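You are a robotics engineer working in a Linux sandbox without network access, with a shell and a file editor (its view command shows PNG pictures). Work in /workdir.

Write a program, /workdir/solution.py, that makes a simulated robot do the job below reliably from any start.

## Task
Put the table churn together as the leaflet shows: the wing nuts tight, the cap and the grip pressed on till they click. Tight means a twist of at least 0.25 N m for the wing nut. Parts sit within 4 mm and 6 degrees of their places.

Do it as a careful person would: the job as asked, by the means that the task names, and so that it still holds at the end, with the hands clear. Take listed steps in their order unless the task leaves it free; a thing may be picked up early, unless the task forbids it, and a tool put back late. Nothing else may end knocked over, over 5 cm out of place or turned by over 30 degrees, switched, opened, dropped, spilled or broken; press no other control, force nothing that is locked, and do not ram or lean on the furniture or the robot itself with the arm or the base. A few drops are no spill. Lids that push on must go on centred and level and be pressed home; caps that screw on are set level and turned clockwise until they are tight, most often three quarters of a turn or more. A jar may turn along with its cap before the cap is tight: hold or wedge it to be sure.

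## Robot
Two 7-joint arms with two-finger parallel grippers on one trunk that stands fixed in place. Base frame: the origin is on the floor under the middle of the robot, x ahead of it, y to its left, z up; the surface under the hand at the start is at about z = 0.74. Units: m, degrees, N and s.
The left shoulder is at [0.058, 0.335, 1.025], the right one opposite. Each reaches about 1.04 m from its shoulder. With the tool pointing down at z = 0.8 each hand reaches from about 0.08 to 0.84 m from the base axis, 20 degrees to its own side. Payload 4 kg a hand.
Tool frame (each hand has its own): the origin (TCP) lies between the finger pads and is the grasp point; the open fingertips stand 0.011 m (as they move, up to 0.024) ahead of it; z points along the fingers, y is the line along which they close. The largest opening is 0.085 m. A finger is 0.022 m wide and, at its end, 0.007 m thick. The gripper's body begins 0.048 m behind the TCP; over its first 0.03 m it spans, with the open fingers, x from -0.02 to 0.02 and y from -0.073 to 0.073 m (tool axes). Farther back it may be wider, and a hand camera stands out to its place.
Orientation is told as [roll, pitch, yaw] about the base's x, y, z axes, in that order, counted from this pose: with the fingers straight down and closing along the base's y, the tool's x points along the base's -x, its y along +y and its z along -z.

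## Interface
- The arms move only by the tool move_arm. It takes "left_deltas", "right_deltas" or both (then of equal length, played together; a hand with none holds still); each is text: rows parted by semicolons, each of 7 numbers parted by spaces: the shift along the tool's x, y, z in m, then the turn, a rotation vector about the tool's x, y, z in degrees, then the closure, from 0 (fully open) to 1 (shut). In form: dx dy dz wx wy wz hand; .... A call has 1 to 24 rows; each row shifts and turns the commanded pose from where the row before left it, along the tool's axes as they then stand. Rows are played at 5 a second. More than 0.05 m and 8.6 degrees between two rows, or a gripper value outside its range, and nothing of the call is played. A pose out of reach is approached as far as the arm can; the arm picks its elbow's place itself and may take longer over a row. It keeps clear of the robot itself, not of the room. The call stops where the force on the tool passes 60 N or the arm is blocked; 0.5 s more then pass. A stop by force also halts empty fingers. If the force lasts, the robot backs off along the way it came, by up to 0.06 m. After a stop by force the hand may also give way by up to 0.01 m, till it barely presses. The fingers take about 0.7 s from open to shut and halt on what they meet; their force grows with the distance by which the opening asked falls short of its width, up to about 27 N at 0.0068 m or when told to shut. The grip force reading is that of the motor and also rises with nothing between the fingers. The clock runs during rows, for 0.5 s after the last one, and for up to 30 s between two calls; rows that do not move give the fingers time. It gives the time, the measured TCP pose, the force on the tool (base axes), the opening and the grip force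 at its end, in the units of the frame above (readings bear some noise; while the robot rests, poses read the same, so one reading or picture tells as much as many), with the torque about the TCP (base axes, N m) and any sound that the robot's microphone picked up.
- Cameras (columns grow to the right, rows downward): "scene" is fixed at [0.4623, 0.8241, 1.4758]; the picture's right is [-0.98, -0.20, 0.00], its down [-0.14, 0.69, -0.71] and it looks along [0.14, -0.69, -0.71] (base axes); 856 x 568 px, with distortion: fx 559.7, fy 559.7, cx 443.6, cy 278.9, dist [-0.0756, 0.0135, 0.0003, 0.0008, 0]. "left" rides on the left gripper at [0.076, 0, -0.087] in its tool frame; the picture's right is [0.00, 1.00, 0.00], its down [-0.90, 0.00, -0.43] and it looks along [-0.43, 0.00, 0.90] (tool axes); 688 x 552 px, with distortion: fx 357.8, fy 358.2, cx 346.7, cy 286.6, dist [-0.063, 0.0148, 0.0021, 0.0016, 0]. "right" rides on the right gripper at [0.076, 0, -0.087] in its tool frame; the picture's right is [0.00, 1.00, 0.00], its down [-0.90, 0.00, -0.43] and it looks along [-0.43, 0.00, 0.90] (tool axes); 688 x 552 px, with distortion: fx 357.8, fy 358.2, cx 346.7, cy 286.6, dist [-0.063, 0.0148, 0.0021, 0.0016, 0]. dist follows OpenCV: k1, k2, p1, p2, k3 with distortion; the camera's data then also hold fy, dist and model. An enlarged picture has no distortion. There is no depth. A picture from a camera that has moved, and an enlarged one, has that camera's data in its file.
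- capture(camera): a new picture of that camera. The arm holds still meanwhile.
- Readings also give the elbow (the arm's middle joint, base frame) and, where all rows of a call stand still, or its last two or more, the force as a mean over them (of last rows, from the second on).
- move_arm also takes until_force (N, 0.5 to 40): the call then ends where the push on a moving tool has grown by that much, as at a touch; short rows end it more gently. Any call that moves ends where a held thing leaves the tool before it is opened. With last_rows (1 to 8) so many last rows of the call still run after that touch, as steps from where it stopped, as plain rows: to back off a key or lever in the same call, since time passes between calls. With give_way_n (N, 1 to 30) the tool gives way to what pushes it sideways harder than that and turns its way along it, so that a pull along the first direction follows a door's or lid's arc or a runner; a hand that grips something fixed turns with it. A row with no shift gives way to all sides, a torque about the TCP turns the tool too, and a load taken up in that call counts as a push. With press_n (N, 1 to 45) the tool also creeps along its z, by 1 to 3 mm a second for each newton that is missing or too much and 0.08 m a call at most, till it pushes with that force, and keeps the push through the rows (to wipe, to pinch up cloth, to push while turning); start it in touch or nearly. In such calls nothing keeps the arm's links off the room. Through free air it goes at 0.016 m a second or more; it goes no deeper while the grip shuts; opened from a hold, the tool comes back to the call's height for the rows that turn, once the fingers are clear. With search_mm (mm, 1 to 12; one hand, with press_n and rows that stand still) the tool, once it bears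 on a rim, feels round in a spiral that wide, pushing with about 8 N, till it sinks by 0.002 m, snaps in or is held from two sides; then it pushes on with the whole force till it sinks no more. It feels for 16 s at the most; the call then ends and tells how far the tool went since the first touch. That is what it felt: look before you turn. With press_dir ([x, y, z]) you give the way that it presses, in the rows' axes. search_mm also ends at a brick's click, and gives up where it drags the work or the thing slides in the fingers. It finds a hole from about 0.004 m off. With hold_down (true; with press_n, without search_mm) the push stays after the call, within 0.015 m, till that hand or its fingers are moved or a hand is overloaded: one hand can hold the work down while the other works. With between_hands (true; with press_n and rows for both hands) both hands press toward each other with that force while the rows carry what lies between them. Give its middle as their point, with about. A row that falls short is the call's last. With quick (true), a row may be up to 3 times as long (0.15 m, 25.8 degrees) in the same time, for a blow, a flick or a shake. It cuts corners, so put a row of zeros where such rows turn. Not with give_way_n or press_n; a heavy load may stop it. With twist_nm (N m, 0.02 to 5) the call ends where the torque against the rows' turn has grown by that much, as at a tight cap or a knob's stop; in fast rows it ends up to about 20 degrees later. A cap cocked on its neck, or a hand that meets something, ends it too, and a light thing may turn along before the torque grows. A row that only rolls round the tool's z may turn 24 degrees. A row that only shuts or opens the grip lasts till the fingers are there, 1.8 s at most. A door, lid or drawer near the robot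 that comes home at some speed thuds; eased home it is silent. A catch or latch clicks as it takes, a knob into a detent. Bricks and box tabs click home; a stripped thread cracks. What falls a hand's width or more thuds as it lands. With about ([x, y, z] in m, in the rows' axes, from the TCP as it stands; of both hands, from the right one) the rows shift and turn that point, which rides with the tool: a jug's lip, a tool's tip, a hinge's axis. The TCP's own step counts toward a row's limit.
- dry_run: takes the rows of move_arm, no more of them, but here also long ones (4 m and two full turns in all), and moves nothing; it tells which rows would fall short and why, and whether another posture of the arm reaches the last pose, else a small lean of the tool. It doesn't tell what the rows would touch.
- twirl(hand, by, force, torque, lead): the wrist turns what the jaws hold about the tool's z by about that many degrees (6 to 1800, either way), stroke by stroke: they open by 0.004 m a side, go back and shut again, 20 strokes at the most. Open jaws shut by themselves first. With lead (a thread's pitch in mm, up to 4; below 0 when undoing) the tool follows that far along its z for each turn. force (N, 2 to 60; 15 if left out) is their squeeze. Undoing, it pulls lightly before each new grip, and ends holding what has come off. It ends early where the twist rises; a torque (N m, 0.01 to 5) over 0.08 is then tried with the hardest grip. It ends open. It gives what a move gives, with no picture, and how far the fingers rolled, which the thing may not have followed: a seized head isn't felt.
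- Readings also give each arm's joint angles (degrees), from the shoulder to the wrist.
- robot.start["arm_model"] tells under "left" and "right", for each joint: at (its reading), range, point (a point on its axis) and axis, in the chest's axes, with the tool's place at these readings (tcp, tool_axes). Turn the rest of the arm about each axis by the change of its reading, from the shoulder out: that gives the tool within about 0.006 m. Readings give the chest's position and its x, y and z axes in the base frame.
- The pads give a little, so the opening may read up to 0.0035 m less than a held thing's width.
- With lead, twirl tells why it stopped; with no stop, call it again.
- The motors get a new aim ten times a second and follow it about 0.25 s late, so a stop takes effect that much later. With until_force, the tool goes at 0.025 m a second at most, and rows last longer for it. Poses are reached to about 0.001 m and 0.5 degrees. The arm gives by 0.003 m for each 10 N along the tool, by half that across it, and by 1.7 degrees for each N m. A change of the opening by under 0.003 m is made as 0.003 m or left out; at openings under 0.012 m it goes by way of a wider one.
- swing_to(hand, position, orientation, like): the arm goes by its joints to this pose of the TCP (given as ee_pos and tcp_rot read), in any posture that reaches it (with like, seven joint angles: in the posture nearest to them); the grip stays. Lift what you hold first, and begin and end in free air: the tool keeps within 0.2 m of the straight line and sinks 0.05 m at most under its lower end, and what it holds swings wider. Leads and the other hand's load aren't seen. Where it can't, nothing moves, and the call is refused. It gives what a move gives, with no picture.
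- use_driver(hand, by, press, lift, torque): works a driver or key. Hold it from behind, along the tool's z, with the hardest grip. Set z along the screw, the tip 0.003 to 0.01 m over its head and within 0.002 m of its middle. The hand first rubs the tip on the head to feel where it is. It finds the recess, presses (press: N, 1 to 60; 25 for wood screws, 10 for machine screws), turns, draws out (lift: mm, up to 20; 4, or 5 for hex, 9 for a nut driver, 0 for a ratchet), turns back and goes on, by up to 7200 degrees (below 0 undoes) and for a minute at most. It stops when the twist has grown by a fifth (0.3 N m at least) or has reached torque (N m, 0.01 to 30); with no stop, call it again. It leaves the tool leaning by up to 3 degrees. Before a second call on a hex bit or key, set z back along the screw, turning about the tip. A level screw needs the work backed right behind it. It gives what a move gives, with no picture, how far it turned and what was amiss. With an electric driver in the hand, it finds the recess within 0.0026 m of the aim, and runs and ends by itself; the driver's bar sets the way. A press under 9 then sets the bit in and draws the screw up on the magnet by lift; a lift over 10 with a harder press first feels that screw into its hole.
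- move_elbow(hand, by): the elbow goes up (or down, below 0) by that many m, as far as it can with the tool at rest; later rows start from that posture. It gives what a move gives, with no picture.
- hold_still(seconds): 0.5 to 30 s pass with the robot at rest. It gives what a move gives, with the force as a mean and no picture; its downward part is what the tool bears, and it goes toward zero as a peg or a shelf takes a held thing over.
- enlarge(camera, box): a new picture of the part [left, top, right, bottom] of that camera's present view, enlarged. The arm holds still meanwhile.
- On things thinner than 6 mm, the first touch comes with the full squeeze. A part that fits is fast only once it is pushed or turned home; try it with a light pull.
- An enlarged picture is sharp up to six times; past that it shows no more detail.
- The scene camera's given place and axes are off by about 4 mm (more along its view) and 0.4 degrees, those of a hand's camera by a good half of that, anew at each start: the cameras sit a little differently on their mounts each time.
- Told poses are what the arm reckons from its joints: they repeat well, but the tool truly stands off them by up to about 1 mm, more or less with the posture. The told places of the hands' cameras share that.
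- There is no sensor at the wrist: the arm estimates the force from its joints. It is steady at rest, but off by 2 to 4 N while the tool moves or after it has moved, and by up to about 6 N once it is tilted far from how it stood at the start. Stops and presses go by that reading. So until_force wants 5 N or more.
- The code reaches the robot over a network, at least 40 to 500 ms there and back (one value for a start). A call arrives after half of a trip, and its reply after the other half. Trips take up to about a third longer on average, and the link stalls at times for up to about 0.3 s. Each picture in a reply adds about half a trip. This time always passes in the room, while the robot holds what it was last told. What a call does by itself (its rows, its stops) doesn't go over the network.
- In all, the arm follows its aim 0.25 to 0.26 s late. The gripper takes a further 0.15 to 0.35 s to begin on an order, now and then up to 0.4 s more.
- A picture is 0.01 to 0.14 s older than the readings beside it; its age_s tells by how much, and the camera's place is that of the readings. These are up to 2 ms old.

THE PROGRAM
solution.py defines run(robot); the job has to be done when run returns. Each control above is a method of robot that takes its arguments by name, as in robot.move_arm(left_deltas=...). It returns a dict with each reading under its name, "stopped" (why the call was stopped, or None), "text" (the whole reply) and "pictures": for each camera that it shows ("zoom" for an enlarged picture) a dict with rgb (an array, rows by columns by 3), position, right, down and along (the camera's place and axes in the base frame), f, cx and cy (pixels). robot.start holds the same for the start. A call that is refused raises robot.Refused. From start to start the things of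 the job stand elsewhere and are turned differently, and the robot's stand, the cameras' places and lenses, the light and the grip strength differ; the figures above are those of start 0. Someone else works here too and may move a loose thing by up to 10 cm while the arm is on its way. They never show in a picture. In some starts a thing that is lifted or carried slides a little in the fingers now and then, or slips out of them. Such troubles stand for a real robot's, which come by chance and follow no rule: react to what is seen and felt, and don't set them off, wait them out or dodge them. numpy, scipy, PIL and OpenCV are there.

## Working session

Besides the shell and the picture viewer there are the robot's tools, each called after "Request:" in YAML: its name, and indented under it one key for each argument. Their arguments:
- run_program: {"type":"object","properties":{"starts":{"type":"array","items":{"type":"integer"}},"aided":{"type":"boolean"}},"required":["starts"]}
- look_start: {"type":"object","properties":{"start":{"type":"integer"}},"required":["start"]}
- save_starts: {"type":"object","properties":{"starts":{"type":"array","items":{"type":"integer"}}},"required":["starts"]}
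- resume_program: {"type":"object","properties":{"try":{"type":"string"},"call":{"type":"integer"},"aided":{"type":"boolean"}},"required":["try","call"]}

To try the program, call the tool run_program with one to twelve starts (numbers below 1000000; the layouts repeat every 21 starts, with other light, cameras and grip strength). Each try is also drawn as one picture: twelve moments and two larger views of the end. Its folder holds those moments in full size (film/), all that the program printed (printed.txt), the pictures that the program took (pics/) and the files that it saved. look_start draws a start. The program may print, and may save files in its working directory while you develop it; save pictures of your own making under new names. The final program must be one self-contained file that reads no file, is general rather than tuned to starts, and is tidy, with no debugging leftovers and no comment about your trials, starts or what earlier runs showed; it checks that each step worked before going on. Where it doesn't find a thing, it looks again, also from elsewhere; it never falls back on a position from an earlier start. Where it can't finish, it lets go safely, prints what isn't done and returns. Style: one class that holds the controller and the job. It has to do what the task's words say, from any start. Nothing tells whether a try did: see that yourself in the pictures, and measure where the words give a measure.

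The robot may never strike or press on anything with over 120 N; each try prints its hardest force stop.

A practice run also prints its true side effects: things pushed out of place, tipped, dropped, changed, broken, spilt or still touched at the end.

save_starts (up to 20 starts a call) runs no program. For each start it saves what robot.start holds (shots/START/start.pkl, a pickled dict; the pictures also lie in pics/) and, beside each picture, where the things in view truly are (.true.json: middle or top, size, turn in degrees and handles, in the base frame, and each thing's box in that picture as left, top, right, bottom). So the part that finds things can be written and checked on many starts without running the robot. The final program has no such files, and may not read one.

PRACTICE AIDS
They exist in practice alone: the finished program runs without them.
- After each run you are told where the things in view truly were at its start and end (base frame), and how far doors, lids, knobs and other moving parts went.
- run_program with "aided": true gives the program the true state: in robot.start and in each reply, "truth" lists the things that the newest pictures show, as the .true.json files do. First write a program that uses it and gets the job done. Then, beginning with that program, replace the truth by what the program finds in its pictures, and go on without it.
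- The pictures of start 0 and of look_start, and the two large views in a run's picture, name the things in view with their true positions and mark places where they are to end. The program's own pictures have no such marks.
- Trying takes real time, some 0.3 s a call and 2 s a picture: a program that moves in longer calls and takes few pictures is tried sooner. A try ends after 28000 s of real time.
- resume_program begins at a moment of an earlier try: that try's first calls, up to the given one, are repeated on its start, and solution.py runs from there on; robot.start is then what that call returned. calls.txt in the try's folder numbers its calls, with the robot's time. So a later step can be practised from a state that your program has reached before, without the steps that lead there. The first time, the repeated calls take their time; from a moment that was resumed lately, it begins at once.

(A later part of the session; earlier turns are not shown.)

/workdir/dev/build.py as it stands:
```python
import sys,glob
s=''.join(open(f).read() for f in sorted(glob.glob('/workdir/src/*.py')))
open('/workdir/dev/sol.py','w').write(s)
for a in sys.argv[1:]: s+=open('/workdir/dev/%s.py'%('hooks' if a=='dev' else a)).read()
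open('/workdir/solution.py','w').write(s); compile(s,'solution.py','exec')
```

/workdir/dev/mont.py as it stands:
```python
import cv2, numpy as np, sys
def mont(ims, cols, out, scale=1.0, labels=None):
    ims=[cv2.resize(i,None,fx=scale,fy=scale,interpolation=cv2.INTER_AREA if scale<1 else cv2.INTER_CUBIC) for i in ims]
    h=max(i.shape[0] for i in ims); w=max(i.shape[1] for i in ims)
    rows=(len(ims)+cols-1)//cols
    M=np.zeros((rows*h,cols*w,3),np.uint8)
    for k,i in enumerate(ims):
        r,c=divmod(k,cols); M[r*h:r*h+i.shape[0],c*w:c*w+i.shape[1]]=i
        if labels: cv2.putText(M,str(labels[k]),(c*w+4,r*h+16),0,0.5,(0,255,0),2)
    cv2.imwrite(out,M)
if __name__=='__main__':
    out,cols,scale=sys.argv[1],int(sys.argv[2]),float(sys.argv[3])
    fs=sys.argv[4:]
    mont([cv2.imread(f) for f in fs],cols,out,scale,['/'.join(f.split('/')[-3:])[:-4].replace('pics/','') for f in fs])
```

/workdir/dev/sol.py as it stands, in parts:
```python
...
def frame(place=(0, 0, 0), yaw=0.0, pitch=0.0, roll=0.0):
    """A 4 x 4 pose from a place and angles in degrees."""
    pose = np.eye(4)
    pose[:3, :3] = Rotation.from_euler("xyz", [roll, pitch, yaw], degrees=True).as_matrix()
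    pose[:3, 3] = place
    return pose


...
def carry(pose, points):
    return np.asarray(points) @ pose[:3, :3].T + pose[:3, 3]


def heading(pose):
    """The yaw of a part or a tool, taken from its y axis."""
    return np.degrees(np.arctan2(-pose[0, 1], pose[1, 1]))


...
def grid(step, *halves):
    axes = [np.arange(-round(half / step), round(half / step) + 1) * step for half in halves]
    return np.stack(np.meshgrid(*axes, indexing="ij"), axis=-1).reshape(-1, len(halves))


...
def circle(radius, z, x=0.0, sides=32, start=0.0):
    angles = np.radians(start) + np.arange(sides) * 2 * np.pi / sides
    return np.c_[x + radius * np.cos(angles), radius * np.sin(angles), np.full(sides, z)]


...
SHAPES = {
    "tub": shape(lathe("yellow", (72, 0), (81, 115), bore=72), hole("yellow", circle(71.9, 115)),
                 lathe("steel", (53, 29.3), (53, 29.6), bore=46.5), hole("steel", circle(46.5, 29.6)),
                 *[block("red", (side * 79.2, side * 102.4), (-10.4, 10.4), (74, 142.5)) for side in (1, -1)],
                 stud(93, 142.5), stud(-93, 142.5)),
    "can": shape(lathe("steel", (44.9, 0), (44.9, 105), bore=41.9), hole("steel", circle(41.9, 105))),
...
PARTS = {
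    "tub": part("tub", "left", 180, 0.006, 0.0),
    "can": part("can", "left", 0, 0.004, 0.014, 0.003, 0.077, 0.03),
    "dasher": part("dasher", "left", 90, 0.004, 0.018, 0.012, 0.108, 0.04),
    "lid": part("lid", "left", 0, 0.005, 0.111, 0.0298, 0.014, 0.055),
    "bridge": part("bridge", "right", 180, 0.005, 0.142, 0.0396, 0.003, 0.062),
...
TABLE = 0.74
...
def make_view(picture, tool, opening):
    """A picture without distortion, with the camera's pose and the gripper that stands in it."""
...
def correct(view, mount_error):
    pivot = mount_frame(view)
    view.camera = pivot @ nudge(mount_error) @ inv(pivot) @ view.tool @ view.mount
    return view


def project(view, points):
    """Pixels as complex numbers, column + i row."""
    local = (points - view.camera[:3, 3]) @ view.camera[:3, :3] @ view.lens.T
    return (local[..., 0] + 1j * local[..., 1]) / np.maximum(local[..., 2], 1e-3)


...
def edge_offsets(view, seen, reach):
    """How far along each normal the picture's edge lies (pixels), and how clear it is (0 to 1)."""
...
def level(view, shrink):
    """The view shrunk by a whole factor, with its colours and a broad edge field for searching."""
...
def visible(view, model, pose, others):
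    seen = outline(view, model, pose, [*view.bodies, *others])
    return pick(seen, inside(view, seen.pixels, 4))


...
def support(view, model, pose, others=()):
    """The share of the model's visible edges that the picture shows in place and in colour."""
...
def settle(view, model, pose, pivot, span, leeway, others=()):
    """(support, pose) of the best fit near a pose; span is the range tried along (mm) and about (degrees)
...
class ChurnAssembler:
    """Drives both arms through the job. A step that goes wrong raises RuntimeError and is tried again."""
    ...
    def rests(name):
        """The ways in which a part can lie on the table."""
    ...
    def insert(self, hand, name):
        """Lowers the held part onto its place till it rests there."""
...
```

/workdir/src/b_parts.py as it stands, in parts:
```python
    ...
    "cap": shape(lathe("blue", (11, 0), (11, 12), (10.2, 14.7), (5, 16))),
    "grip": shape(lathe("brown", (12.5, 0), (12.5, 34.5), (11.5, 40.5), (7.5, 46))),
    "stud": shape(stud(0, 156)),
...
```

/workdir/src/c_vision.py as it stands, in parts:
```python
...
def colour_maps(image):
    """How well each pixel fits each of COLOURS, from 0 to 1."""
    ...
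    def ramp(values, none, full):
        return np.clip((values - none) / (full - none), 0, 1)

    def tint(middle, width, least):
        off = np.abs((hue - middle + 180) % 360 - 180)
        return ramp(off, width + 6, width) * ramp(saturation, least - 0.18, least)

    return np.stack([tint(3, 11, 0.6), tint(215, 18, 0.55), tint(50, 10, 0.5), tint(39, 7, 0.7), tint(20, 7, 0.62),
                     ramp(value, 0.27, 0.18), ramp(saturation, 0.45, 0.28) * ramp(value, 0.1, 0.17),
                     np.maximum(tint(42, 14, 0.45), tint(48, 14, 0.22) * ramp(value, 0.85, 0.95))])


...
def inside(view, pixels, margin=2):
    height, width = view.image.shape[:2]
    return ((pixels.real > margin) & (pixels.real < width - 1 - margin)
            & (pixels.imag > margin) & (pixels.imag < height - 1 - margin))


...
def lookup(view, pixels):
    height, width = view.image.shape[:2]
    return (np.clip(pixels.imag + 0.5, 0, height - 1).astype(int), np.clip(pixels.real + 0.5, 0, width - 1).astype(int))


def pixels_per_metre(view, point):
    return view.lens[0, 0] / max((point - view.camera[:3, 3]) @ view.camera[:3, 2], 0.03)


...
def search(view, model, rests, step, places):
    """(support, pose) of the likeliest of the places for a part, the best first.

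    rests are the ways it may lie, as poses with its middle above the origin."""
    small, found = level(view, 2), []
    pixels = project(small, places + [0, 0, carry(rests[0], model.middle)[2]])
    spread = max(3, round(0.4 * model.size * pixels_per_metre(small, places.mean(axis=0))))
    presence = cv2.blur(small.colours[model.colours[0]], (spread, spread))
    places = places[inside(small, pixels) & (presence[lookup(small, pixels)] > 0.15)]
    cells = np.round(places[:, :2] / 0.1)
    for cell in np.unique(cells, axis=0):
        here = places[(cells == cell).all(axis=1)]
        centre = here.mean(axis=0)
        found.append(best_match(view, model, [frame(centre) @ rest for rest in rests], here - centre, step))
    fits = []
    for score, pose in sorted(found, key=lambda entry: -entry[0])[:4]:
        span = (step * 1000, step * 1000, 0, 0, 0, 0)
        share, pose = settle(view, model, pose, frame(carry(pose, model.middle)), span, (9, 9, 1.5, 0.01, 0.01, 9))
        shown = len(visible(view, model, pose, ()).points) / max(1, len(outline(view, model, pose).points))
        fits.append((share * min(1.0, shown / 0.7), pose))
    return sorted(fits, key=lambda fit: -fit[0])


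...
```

```bash
cd /workdir; awk 'NR>=48 && NR<=100' runs/018_start3/calls.txt | cut -c1-330; ls runs/018_start3/film runs/018_start3/*.png 2>/dev/null | head -20
```

```text
48 108.4 s move_arm
49 108.5 s capture
50 112.2 s move_arm
51 112.5 s capture
52 116.1 s move_arm
53 116.4 s capture
54 120.0 s move_arm
55 120.2 s capture
56 121.8 s move_arm
57 127.3 s move_arm
58 129.2 s move_arm
59 129.4 s capture
60 129.9 s enlarge
61 131.4 s move_arm
62 133.5 s move_arm
63 133.8 s enlarge
64 135.7 s move_arm
65 136.8 s move_arm
66 137.9 s move_arm
67 139.0 s move_arm
68 141.9 s move_arm
69 143.4 s move_arm
70 144.6 s move_arm
71 149.1 s move_arm
72 149.3 s enlarge
73 154.2 s move_arm
74 156.3 s move_arm
75 157.7 s move_arm
76 159.2 s move_arm
77 161.1 s move_arm
78 162.6 s move_arm
79 162.8 s capture
80 163.4 s enlarge
81 164.7 s move_arm
82 166.8 s move_arm
83 167.0 s enlarge
84 168.9 s move_arm
85 171.8 s move_arm
86 173.3 s move_arm
87 174.4 s move_arm
88 176.0 s move_arm
89 178.0 s move_arm
90 179.1 s move_arm
91 180.8 s move_arm
92 182.1 s move_arm
93 182.3 s capture
94 182.8 s enlarge
95 184.2 s move_arm
96 186.3 s move_arm
97 186.5 s enlarge
98 188.4 s move_arm
99 189.5 s move_arm
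100 190.6 s move_arm
runs/018_start3/film.png

runs/018_start3/film:
00_0s.png
01_28s.png
02_47s.png
03_71s.png
04_100s.png
05_127s.png
06_154s.png
07_192s.png
08_237s.png
09_310s.png
10_368s.png
11_448s.png
```

```bash
cd /workdir; python3 dev/mont.py view/a.png 2 0.9 runs/018_start3/film/07_192s.png runs/018_start3/film/08_237s.png runs/018_start3/f029.jpg runs/018_start3/f017.jpg; ls runs/018_start3/pics | wc -l; ls runs/018_start3/pics | head -5
```

```text
146
000_left.json
000_left.png
000_right.json
000_right.png
000_scene.json
```

View /workdir/view/a.png

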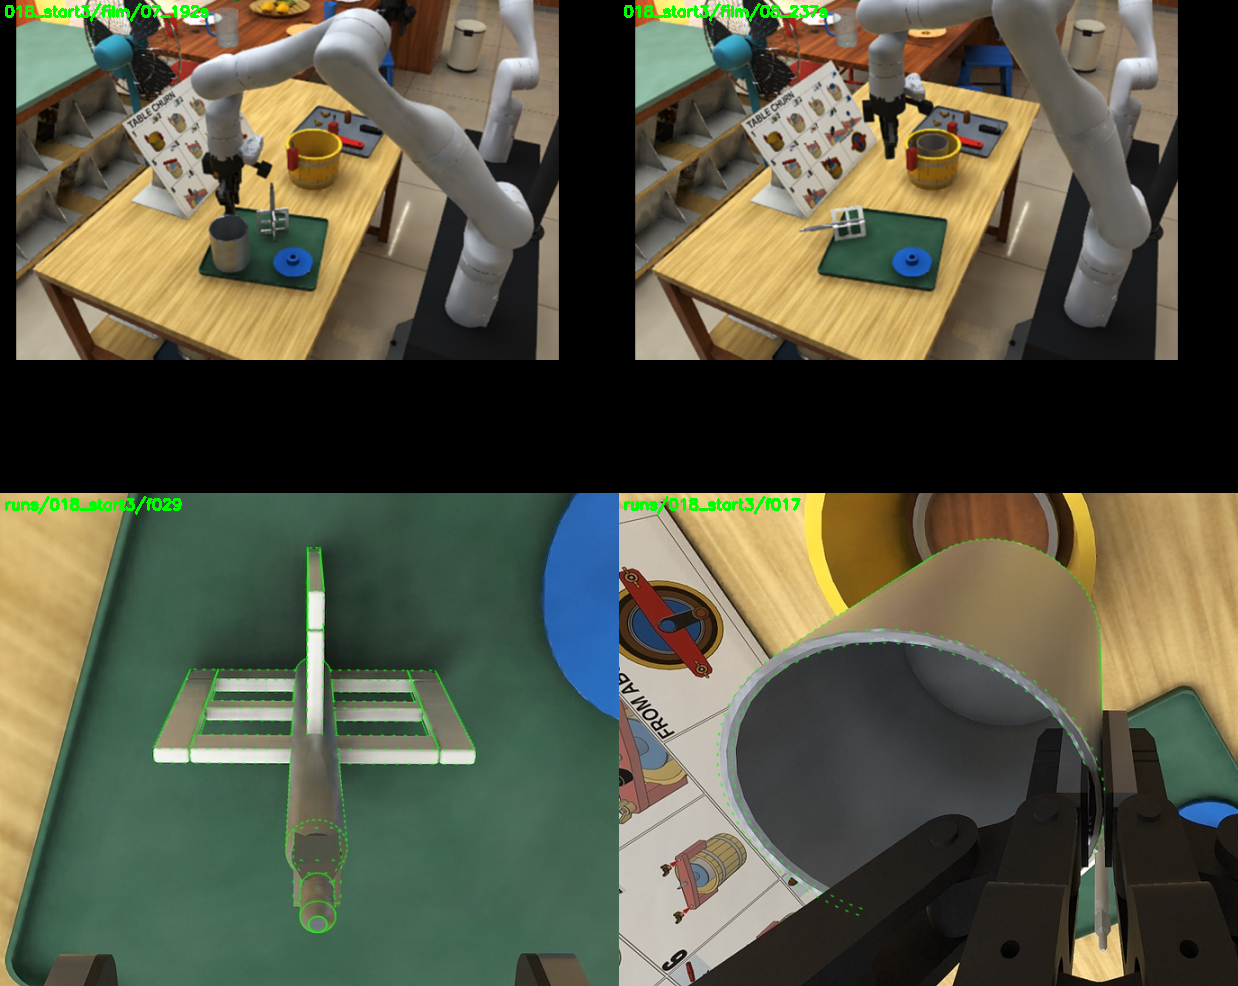

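```bash
cd /workdir; awk '$2>228 && $2<243' runs/018_start3/calls.txt
cp solution.py dev/last_solution.py
cat > solution.py <<'EOF'
import numpy as np
def show(r):
    t=[(t['name'],t['centre'],t['tilt']) for t in r.get('truth') or [] if 'dasher' in t['name']]
    print(r['clock'], r.get('stopped'), r.get('heard'), r['left_ee_pos'], r['left_opening'], r['left_finger_force'], r['left_contact_force'], t)
def run(robot):
    show(robot.start)
    r=robot.move_arm(left_deltas="0 0 -0.025 0 0 0 1; 0 0 0 0 0 0 1"); show(r); print(r['text'][:900])
    for i in range(3):
        r=robot.capture(camera='left'); show(r)
        r=robot.capture(camera='scene'); show(r)
EOF
```

```text
126 228.6 s move_arm
127 232.8 s move_arm
128 234.3 s move_arm
129 235.4 s move_arm
130 236.8 s move_arm
131 238.3 s move_arm
132 239.4 s move_arm
133 241.1 s move_arm
134 242.6 s move_arm
135 242.8 s capture
```

Request:
resume_program:
  try: "018_start3"
  call: 128
  aided: true

```text
start 3: the program crashed; ended at 236 s after 2 calls; force stops 0; side effects: churn dasher is still touched; picture: runs/019_start3/film.png
truly, at the start (base frame, m): churn tub middle [0.565, 0.016, 0.825], turned 74.0 degrees; cream can middle [0.605, 0.39, 0.796], turned -77.0 degrees; dasher middle [0.553, 0.281, 0.826], turned -57.0 degrees; can lid middle [0.463, 0.361, 0.757], turned -77.0 degrees; red bridge middle [0.562, -0.195, 0.751], turned -2.0 degrees; black crank middle [0.463, -0.301, 0.766], turned 177.0 degrees; wing nut middle [0.644, -0.268, 0.754], turned -22.0 degrees; wing nut middle [0.642, -0.334, 0.754], turned 8.0 degrees; shaft cap middle [0.574, -0.261, 0.752], turned 26.0 degrees; wooden grip middle [0.557, -0.331, 0.767], turned -92.0 degrees; cream can tray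 middle [0.547, 0.331, 0.747], turned -77.0 degrees; crank tray middle [0.559, -0.265, 0.747], turned -92.0 degrees; leaflet middle [0.884, 0.117, 0.873], turned -90.0 degrees
truly, at the end (base frame, m): churn tub middle [0.554, 0.006, 0.825], turned 72.0 degrees; cream can middle [0.555, 0.006, 0.806], turned -17.0 degrees; dasher middle [0.554, 0.28, 0.851], turned -57.0 degrees; can lid middle [0.463, 0.361, 0.757], turned -77.0 degrees; red bridge middle [0.562, -0.195, 0.751], turned -2.0 degrees; black crank middle [0.463, -0.301, 0.766], turned 177.0 degrees; wing nut middle [0.644, -0.268, 0.754], turned -22.0 degrees; wing nut middle [0.642, -0.334, 0.754], turned 8.0 degrees; shaft cap middle [0.574, -0.261, 0.752], turned 26.0 degrees; wooden grip middle [0.557, -0.331, 0.767], turned -92.0 degrees; cream can tray middle [0.547, 0.331, 0.747], turned -77.0 degrees; crank tray middle [0.559, -0.265, 0.747], turned -92.0 degrees; leaflet middle [0.884, 0.117, 0.873], turned -90.0 degrees
234.3 None None [0.5535, 0.2803, 0.8759] 0.0121 25.0 [-0.5, -2.1, 2.7] [('dasher', [0.554, 0.28, 0.826], 0)]
235.4 None None [0.5534, 0.2803, 0.9005] 0.0121 24.6 [-0.5, -4.3, -0.6] [('dasher', [0.554, 0.28, 0.851], 0)]
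clock: 235.4
left_ee_pos: [0.5534, 0.2803, 0.9005]
left_tcp_rot: [-0.3, 0.2, 32.9]
left_contact_force: [-0.5, -4.3, -0.6]
left_moment: [0.69, 0.08, 0.02]
left_opening: 0.0121
left_finger_force: 24.6
left_joint angles: [-12.4, 36.6, -29.1, 88.3, 19.1, 60.0, 125.6]
left_elbow: [0.3011, 0.3901, 1.365]
right_ee_pos: [0.469, -0.4698, 1.0307]
right_tcp_rot: [0.0, 0.1, -38.6]
right_contact_force: [0.2, -0.9, 1.6]
right_moment: [0.25, -0.08, 0.01]
right_opening: 0.0853
right_finger_force: 0.0
right_joint angles: [-61.5, 35.6, -73.7, 86.2, 34.1, 83.8, 128.5]
right_elbow: [0.1659, -0.546, 1.3709]
left joints allow a turn about the tool's z of: [80.0, -360.0]
chest position: [-0.0001, 0.0001, 1.0248]
chest axes: [[1.0, 0.0, 0.0], [0.0, 1.0, 0.0], [0.0, 0.0, 1.0]]
Traceback (most recent call last):
  File "solution.py", line 9, in run
    r=robot.capture(camera='left'); show(r)
                                    ~~~~^^^
  File "solution.py", line 4, in show
    print(r['clock'], r.get('stopped'), r.get('heard'), r['left_ee_pos'], r['left_opening'], r['left_finger_force'], r['left_contact_force'], t)
          ~^^^^^^^^^
KeyError: 'clock'
```

```bash
cd /workdir; cp dev/last_solution.py solution.py; cat > dev/vv.py <<'EOF'
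import sys,pickle,cv2,numpy as np
sys.path.insert(0,'/workdir/dev')
import sol
def load(run,i):
    pic,tool,op,me=pickle.load(open('/workdir/runs/%s/v%03d.pkl'%(run,i),'rb'))
    pic['rgb']=cv2.imdecode(pic['rgb'],1)
    v=sol.correct(sol.make_view(pic,tool,op),me); v.opening=op; return v
if __name__=='__main__':
    run=sys.argv[1]; ims=[]
    for i in sys.argv[3:]:
        v=load(run,int(i)); im=v.image[...,::-1].astype(np.uint8).copy(); cv2.putText(im,i,(5,25),0,0.9,(0,255,0),2); ims.append(cv2.resize(im,(516,414),interpolation=cv2.INTER_AREA))
        print(i,(v.tool[:3,3]*1000).round(),round(sol.heading(v.tool)))
    c=int(sys.argv[2])
    while len(ims)%c: ims.append(ims[0]*0)
    cv2.imwrite('/workdir/view/a.png',np.vstack([np.hstack(ims[k:k+c]) for k in range(0,len(ims),c)]))
EOF
python3 dev/vv.py 018_start3 3 1 2 3 5 6 39
```

```text
1 [ 557.   16. 1069.] 3
2 [ 623.   65. 1071.] 9
3 [ 494.  -33. 1070.] -5
5 [ 580. -280.  980.] -9
6 [ 479. -361.  981.] -18
39 [ 554.  281. 1020.] 14
```

View /workdir/view/a.png

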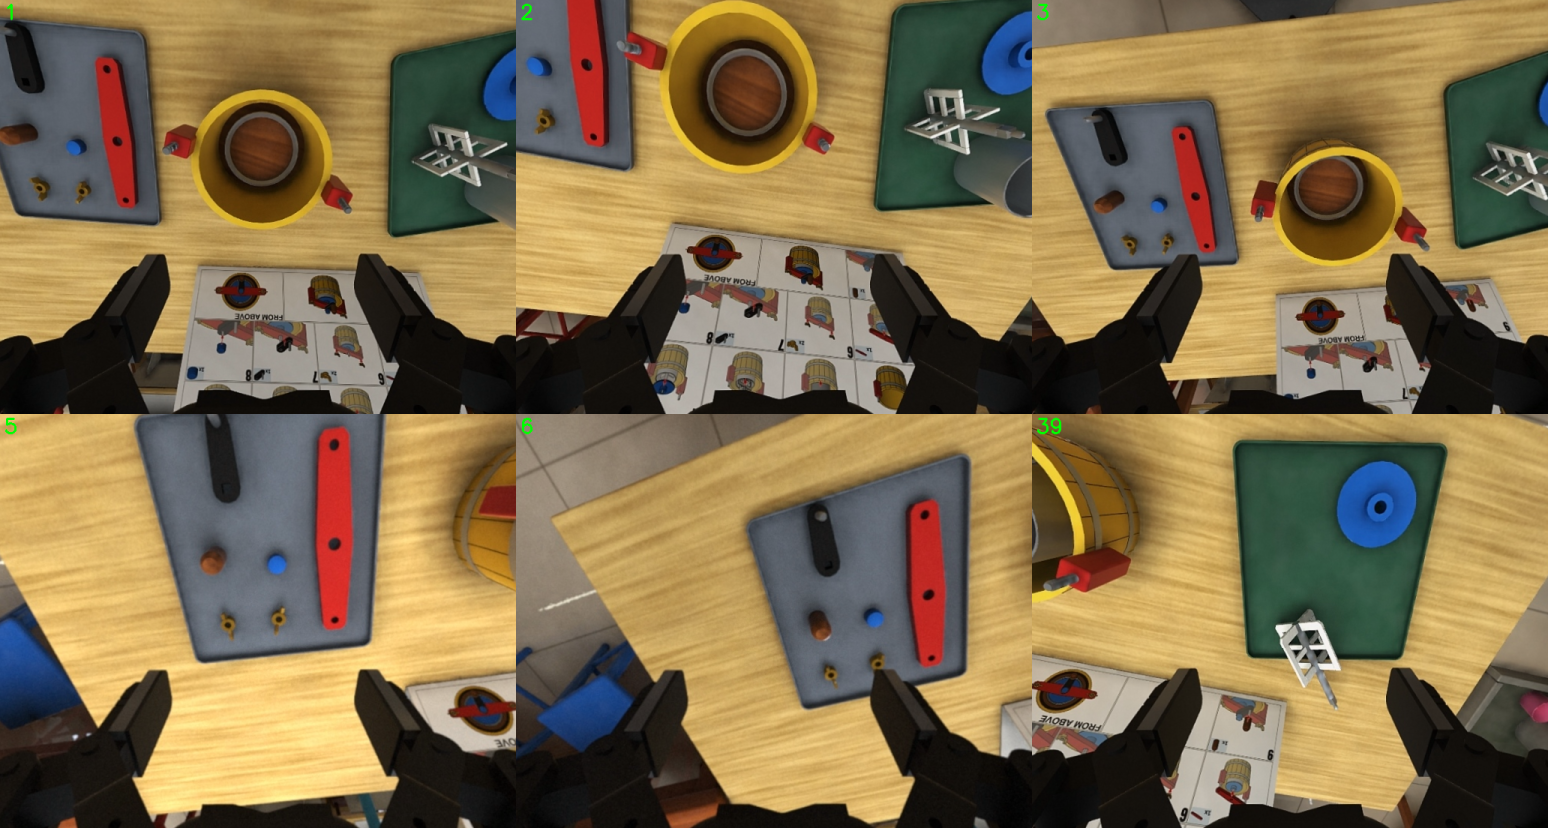

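```bash
cd /workdir
python3 - <<'EOF'
import re
p='src/c_vision.py'; s=open(p).read()
s=s.replace('''    spread = max(3, round(0.4 * model.size * pixels_per_metre(small, places.mean(axis=0))))
    presence = cv2.blur(small.colours[model.colours[0]], (spread, spread))
    places = places[inside(small, pixels) & (presence[lookup(small, pixels)] > 0.15)]
''','''    spread = max(3, round(0.6 * model.size * pixels_per_metre(small, places.mean(axis=0))))
    presence = cv2.blur(small.colours[model.colours[0]], (spread, spread))
    places = places[inside(small, pixels) & (presence[lookup(small, pixels)] > 0.05)]
''')
open(p,'w').write(s)
EOF
python3 dev/build.py dev; cat > dev/t4.py <<'EOF'
import sys,time; sys.path.insert(0,'/workdir/dev')
from vv import *
from sol import *
for i,names in ((1,['tub']),(2,['tub']),(3,['tub']),(5,['bridge','first nut','crank','cap','grip']),(6,['bridge','first nut','crank','cap','grip']),(4,['can','dasher','lid'])):
    v=load('018_start3',i)
    for n in names:
        sp=PARTS[n]; t=time.time()
        places=np.r_[v.tool[:2,3],TABLE+(0 if n=='tub' else .003)]+grid(sp.step,.25,.25,0)
        f=search(v,sp.model,ChurnAssembler.rests(n),sp.step,places)
        print(i,n,'%.1fs'%(time.time()-t),' | '.join('%.2f %s y%.0f'%(s,(p[:3,3]*1000).round(),heading(p)) for s,p in f[:3]))
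v=load('018_start3',5); c=colour_maps(v.image)
cv2.imwrite('view/a.png',np.vstack([np.hstack([cv2.resize(x,None,fx=.5,fy=.5) for x in c[k:k+4]]) for k in (0,4)])*255)
EOF
OMP_NUM_THREADS=1 python3 dev/t4.py
```

```text
1 tub 3.9s 0.75 [564.  16. 739.] y72 | 0.10 [760.  58. 740.] y38 | 0.08 [552.  16. 740.] y144
2 tub 3.9s 0.71 [564.  16. 739.] y72 | 0.16 [ 797. -171.  740.] y116 | 0.11 [ 636. -166.  740.] y160
3 tub 3.9s 0.64 [564.  16. 739.] y77 | 0.16 [554.  21. 740.] y66 | 0.14 [ 619. -121.  740.] y149
5 bridge 0.5s 0.55 [ 561. -192.  742.] y178 | 0.39 [ 550. -193.  743.] y179 | 0.15 [ 450. -198.  743.] y6
5 first nut 1.2s 0.30 [549. -52. 743.] y52 | 0.28 [550. -48. 743.] y52 | 0.26 [564. -50. 743.] y100
5 crank 0.3s 0.80 [ 488. -300.  742.] y177 | 0.33 [ 479. -299.  743.] y179 | 0.05 [777. -25. 743.] y-11
5 cap 0.0s 0.72 [ 574. -260.  743.] y0 | 0.10 [ 557. -248.  743.] y-0
5 grip 0.2s 0.37 [ 556. -329.  743.] y-0 | 0.25 [570. -27. 743.] y0 | 0.25 [ 527. -343.  756.] y16
6 bridge 0.6s 0.53 [ 555. -193.  743.] y178 | 0.31 [ 562. -191.  743.] y-0 | 0.18 [ 652. -192.  743.] y1
6 first nut 1.4s 0.45 [ 643. -266.  743.] y172 | 0.34 [ 652. -264.  743.] y11 | 0.17 [ 493. -117.  743.] y91
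6 crank 1.4s 0.76 [ 488. -301.  743.] y177 | 0.37 [ 479. -300.  743.] y178 | 0.21 [ 749. -598.  743.] y177
6 cap 0.0s 0.88 [ 573. -260.  743.] y0 | 0.33 [ 582. -256.  743.] y-0 | 0.18 [ 519. -597.  743.] y0
6 grip 0.2s 0.39 [ 554. -329.  743.] y0 | 0.26 [ 572. -327.  756.] y-169 | 0.05 [ 694. -590.  755.] y0
4 can 0.3s 0.87 [603. 390. 743.] y-1 | 0.30 [767. 267. 743.] y-1 | 0.18 [757.  40. 743.] y-0
4 dasher 2.5s 0.71 [552. 281. 743.] y33 | 0.71 [552. 281. 743.] y33 | 0.23 [831. 215. 743.] y-1
4 lid 0.1s 0.95 [461. 360. 743.] y-1 | 0.15 [451. 361. 743.] y-1 | 0.12 [442. 335. 743.] y-0[ WARN:0@21.156] global loadsave.cpp:1063 imwrite_ Unsupported depth image for selected encoder is fallbacked to CV_8U.
```

View /workdir/view/a.png

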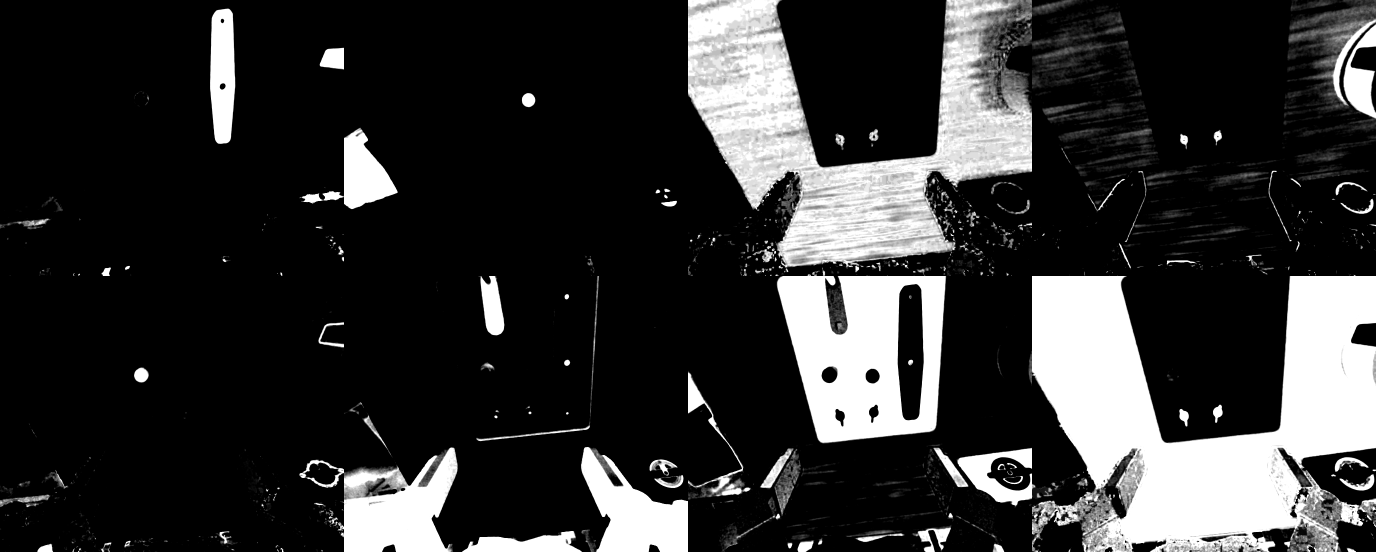

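```bash
cd /workdir; cat > dev/ov.py <<'EOF'
import sys,time; sys.path.insert(0,'/workdir/dev')
from vv import *
from sol import *
def overlay(v,model,pose,others=(),size=420):
    seen=visible(v,model,pose,others); px=project(v,carry(pose,model.points))
    lo=np.array([px.real.min(),px.imag.min()]); hi=np.array([px.real.max(),px.imag.max()]); c=(lo+hi)/2; k=size/((hi-lo).max()*1.25)
    M=np.array([[k,0,size/2-k*c[0]],[0,k,size/2-k*c[1]]]); im=cv2.warpAffine(np.clip(255*(v.image[...,::-1]/255)**.75,0,255).astype(np.uint8),M,(size,size),flags=cv2.INTER_CUBIC)
    if len(seen.points)>=12:
        near=max(1.0,0.0004*pixels_per_metre(v,seen.points.mean(0))); off,clear=edge_offsets(v,seen,round(near)+1); full=level(v,1)
        col=full.colours[(seen.colours,*lookup(full,seen.pixels-(near+.7)*seen.normals))]
        for p,o,cl,co in zip(seen.pixels,off,clear,col):
            colr=(0,0,255) if abs(o)>=near else (255,0,255) if co<.3 else (255,255,0) if cl<.5 else (0,255,0)
            cv2.circle(im,(int((k*(p.real-c[0])+size/2)*16),int((k*(p.imag-c[1])+size/2)*16)),24,colr,-1,cv2.LINE_AA,4)
    cv2.putText(im,'%.2f'%support(v,model,pose,others),(4,18),0,.6,(0,255,0),2)
    return im
def sheet(ims,c):
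    ims=list(ims)
    while len(ims)%c: ims.append(ims[0]*0)
    cv2.imwrite('/workdir/view/a.png',np.vstack([np.hstack(ims[k:k+c]) for k in range(0,len(ims),c)]))
EOF
cat > dev/t5.py <<'EOF'
from ov import *
ims=[]
for i in (5,6):
    v=load('018_start3',i)
    for n,p,y in (('bridge',(.561,-.193),-2),('grip',(.556,-.329),0),('nut',(.643,-.266),-22),('nut',(.641,-.332),8)):
        pose=frame((*p,.743),y); s,pose=settle(v,SHAPES[n],pose,frame(carry(pose,SHAPES[n].middle)),(3,3,0,0,0,0),(9,9,1.5,.01,.01,9))
        ims.append(overlay(v,SHAPES[n],pose,size=380)); print(n,s,pose[:3,3],heading(pose))
sheet(ims,4)
EOF
cd dev; OMP_NUM_THREADS=1 python3 t5.py
```

```text
bridge 0.6856360542570643 [ 0.56130093 -0.19320673  0.74267532] -2.194509955435163
grip 0.37468813474227736 [ 0.55569708 -0.32868732  0.74269615] -0.3017562498604503
nut 0.4881389706122674 [ 0.64347821 -0.2663587   0.74296573] -22.29479644345348
nut 0.43066023176026036 [ 0.64082167 -0.33212629  0.74297113] 7.628275231601156
bridge 0.8423448417154474 [ 0.56117335 -0.19320607  0.7424885 ] -2.102975774652548
grip 0.3759368420362481 [ 0.55377474 -0.32935672  0.74292848] 0.3384503903341533
nut 0.4424462177232244 [ 0.64305747 -0.26635089  0.7430036 ] -21.858030559988848
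nut 0.3579998294333916 [ 0.64082551 -0.3324012   0.7429918 ] 7.441255042437499
```

View /workdir/view/a.png

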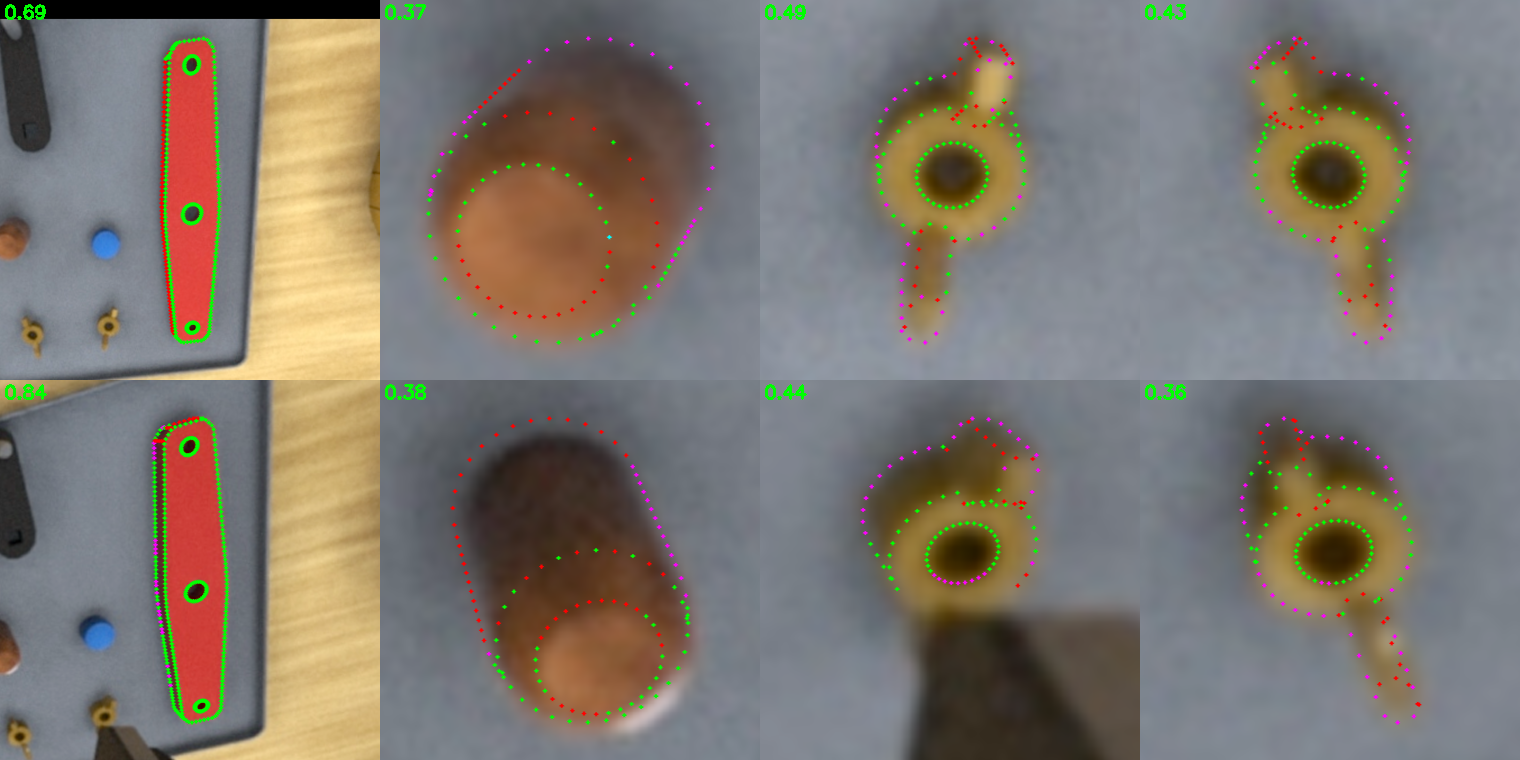

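```bash
cd /workdir; python3 - <<'EOF'
p='src/c_vision.py'; s=open(p).read()
s=s.replace('''    def tint(middle, width, least):
        off = np.abs((hue - middle + 180) % 360 - 180)
        return ramp(off, width + 6, width) * ramp(saturation, least - 0.18, least)

    return np.stack([tint(3, 11, 0.6), tint(215, 18, 0.55), tint(50, 10, 0.5), tint(39, 7, 0.7), tint(20, 7, 0.62),
                     ramp(value, 0.27, 0.18), ramp(saturation, 0.45, 0.28) * ramp(value, 0.1, 0.17),
                     np.maximum(tint(42, 14, 0.45), tint(48, 14, 0.22) * ramp(value, 0.85, 0.95))])
''','''    def tint(middle, width, pale, full):
        off = np.abs((hue - middle + 180) % 360 - 180)
        return ramp(off, width + 8, width) * ramp(saturation, pale, full)

    return np.stack([tint(2, 11, 0.3, 0.6), tint(215, 18, 0.33, 0.55), tint(47, 11, 0.3, 0.6), tint(40, 8, 0.3, 0.7),
                     tint(17, 9, 0.15, 0.55), ramp(value, 0.3, 0.18), ramp(saturation, 0.6, 0.25) * ramp(value, 0.08, 0.17),
                     np.maximum(tint(42, 13, 0.27, 0.45), tint(48, 13, 0.04, 0.22) * ramp(value, 0.85, 0.95))])
''')
s=s.replace("presence = cv2.blur(small.colours[model.colours[0]], (spread, spread))","presence = cv2.blur(small.colours[model.colours[0]] ** 8, (spread, spread))")
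s=s.replace("span = (step * 1000, step * 1000, 0, 0, 0, 0)","span = (step * 1000, step * 1000, 0, 0, 0, np.degrees(3 * step / model.size) if len(rests) > 1 else 0)")
open(p,'w').write(s)
p='src/b_parts.py'; s=open(p).read()
s=s.replace("(12.5, 34.5), (11.5, 40.5), (7.5, 46)","(12.5, 34.5), (11.8, 39.5), (10.2, 43), (7.5, 46)")
open(p,'w').write(s)
EOF
python3 dev/build.py dev; sed -i '$d' dev/t4.py; sed -i '$d' dev/t4.py; OMP_NUM_THREADS=1 python3 dev/t4.py; sed -n 1,30p dev/t1.py
```

```text
1 tub 5.0s 0.86 [564.  16. 739.] y74 | 0.12 [551.  14. 740.] y80 | 0.10 [764.  61. 740.] y150
2 tub 3.4s 0.84 [564.  16. 739.] y74 | 0.12 [545.  23. 740.] y61 | 0.12 [ 641. -163.  740.] y138
3 tub 3.9s 0.75 [564.  16. 739.] y74 | 0.23 [554.  15. 740.] y69 | 0.17 [ 619. -119.  740.] y150
5 bridge 0.6s 0.69 [ 561. -193.  743.] y178 | 0.35 [ 553. -193.  743.] y178 | 0.19 [ 449. -195.  743.] y4
5 first nut 0.3s 0.63 [ 641. -332.  743.] y6 | 0.30 [567. -51. 743.] y110 | 0.29 [543. -61. 743.] y160
5 crank 0.3s 0.80 [ 488. -300.  742.] y177 | 0.34 [ 423. -300.  743.] y2 | 0.12 [779. -31. 743.] y1
5 cap 0.0s 0.72 [ 574. -260.  743.] y0 | 0.11 [ 557. -248.  743.] y-0
5 grip 0.3s 0.57 [ 556. -329.  743.] y8 | 0.34 [543. -31. 743.] y1 | 0.28 [ 529. -317.  756.] y-28
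6 bridge 0.5s 0.90 [ 561. -193.  742.] y178 | 0.54 [ 555. -193.  743.] y178 | 0.18 [ 652. -198.  743.] y-3
6 first nut 0.2s 0.58 [ 641. -332.  743.] y10 | 0.33 [ 651. -264.  743.] y10 | 0.23 [ 493. -114.  743.] y98
6 crank 1.0s 0.76 [ 488. -301.  743.] y177 | 0.38 [ 479. -300.  743.] y178 | 0.22 [ 749. -598.  743.] y177
6 cap 0.1s 0.89 [ 573. -260.  743.] y0 | 0.33 [ 582. -256.  743.] y-0 | 0.18 [ 519. -597.  743.] y0
6 grip 0.2s 0.45 [ 555. -329.  743.] y7 | 0.37 [ 572. -327.  756.] y-169 | 0.16 [ 698. -590.  755.] y-0
4 can 0.3s 0.87 [603. 390. 743.] y-1 | 0.32 [768. 268. 743.] y1 | 0.20 [757.  40. 743.] y-0
4 dasher 2.4s 0.71 [552. 281. 743.] y33 | 0.71 [552. 281. 743.] y33 | 0.26 [833. 321. 743.] y4
4 lid 0.2s 0.95 [461. 360. 743.] y-1 | 0.15 [451. 361. 743.] y-1 | 0.12 [442. 335. 743.] y-0
import sys,time; sys.path.insert(0,'dev')
from c1 import *
from geom import draw
from mont import mont
CFG={'tub':(180,6,.006),'can':(1,5,.004),'dasher':(90,7.5,.004),'lid':(1,5,.005),'bridge':(180,4,.005),'crank':(360,8,.003),'cap':(1,5,.003),'grip':(1,5,.003),'nut':(180,15,.0025)}
tm={}; R={}
for s in eval(sys.argv[1]):
    T=truth(s); ims=[]
    for h,names in (('left',['tub','can','dasher','lid']),('right',['bridge','crank','cap','grip','nut'])):
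        v=sview(s,h); seen=[]
        for n in names:
            t0=time.time(); per,dt,step=CFG[n]; m=SHAPES[n]; P=m.rows[:,:3]; mid=(P.max(0)+P.min(0))/2
            c=np.array([0.58,0.2 if h=='left' else -0.25,0.742])
            F=search(v,m,[frame(-mid*[1,1,0])],np.arange(0,per,dt),step,c,0.3)
            if n=='grip': F=sorted(F+search(v,m,[frame((0,0,.0125),0,90)@frame(-mid)],np.arange(0,360,15),step,c,0.3),key=lambda e:-e[0])
            tm[n]=tm.get(n,0)+time.time()-t0
            tp=[tpose(t) for t in T if NM.get(t['name'])==n]
            so=outline(v,m,tp[0]); vis=(inside(v,so.pixels)&~hidden(so.points,v.camera[:3,3],v.bodies)).mean()
            err=[min(np.linalg.norm(p[:3,3]-q[:3,3]) for q in tp) for _,p in F]
            good=max([f[0] for f,e in zip(F,err) if e<0.009],default=0); bad=max([f[0] for f,e in zip(F,err) if e>=0.009],default=0)
            R.setdefault(n,[]).append((s,round(vis,1),round(good,2),round(bad,2)))
            if F: seen.append(outline(v,m,F[0][1]))
        cv2.imwrite(f'view/d{s}{h[0]}.png',draw(v,seen))
for n,r in R.items():
    r=np.array(r); k=r[:,1]>=0.8
    print('%-7s t %.1f n %d good min/med %.2f %.2f bad max %.2f'%(n,tm[n]/len(r),k.sum(),r[k,2].min(),np.median(r[k,2]),r[:,3].max()),[tuple(x) for x in r.tolist() if x[2]<x[3]+0.12 and x[1]>=0.6])
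```

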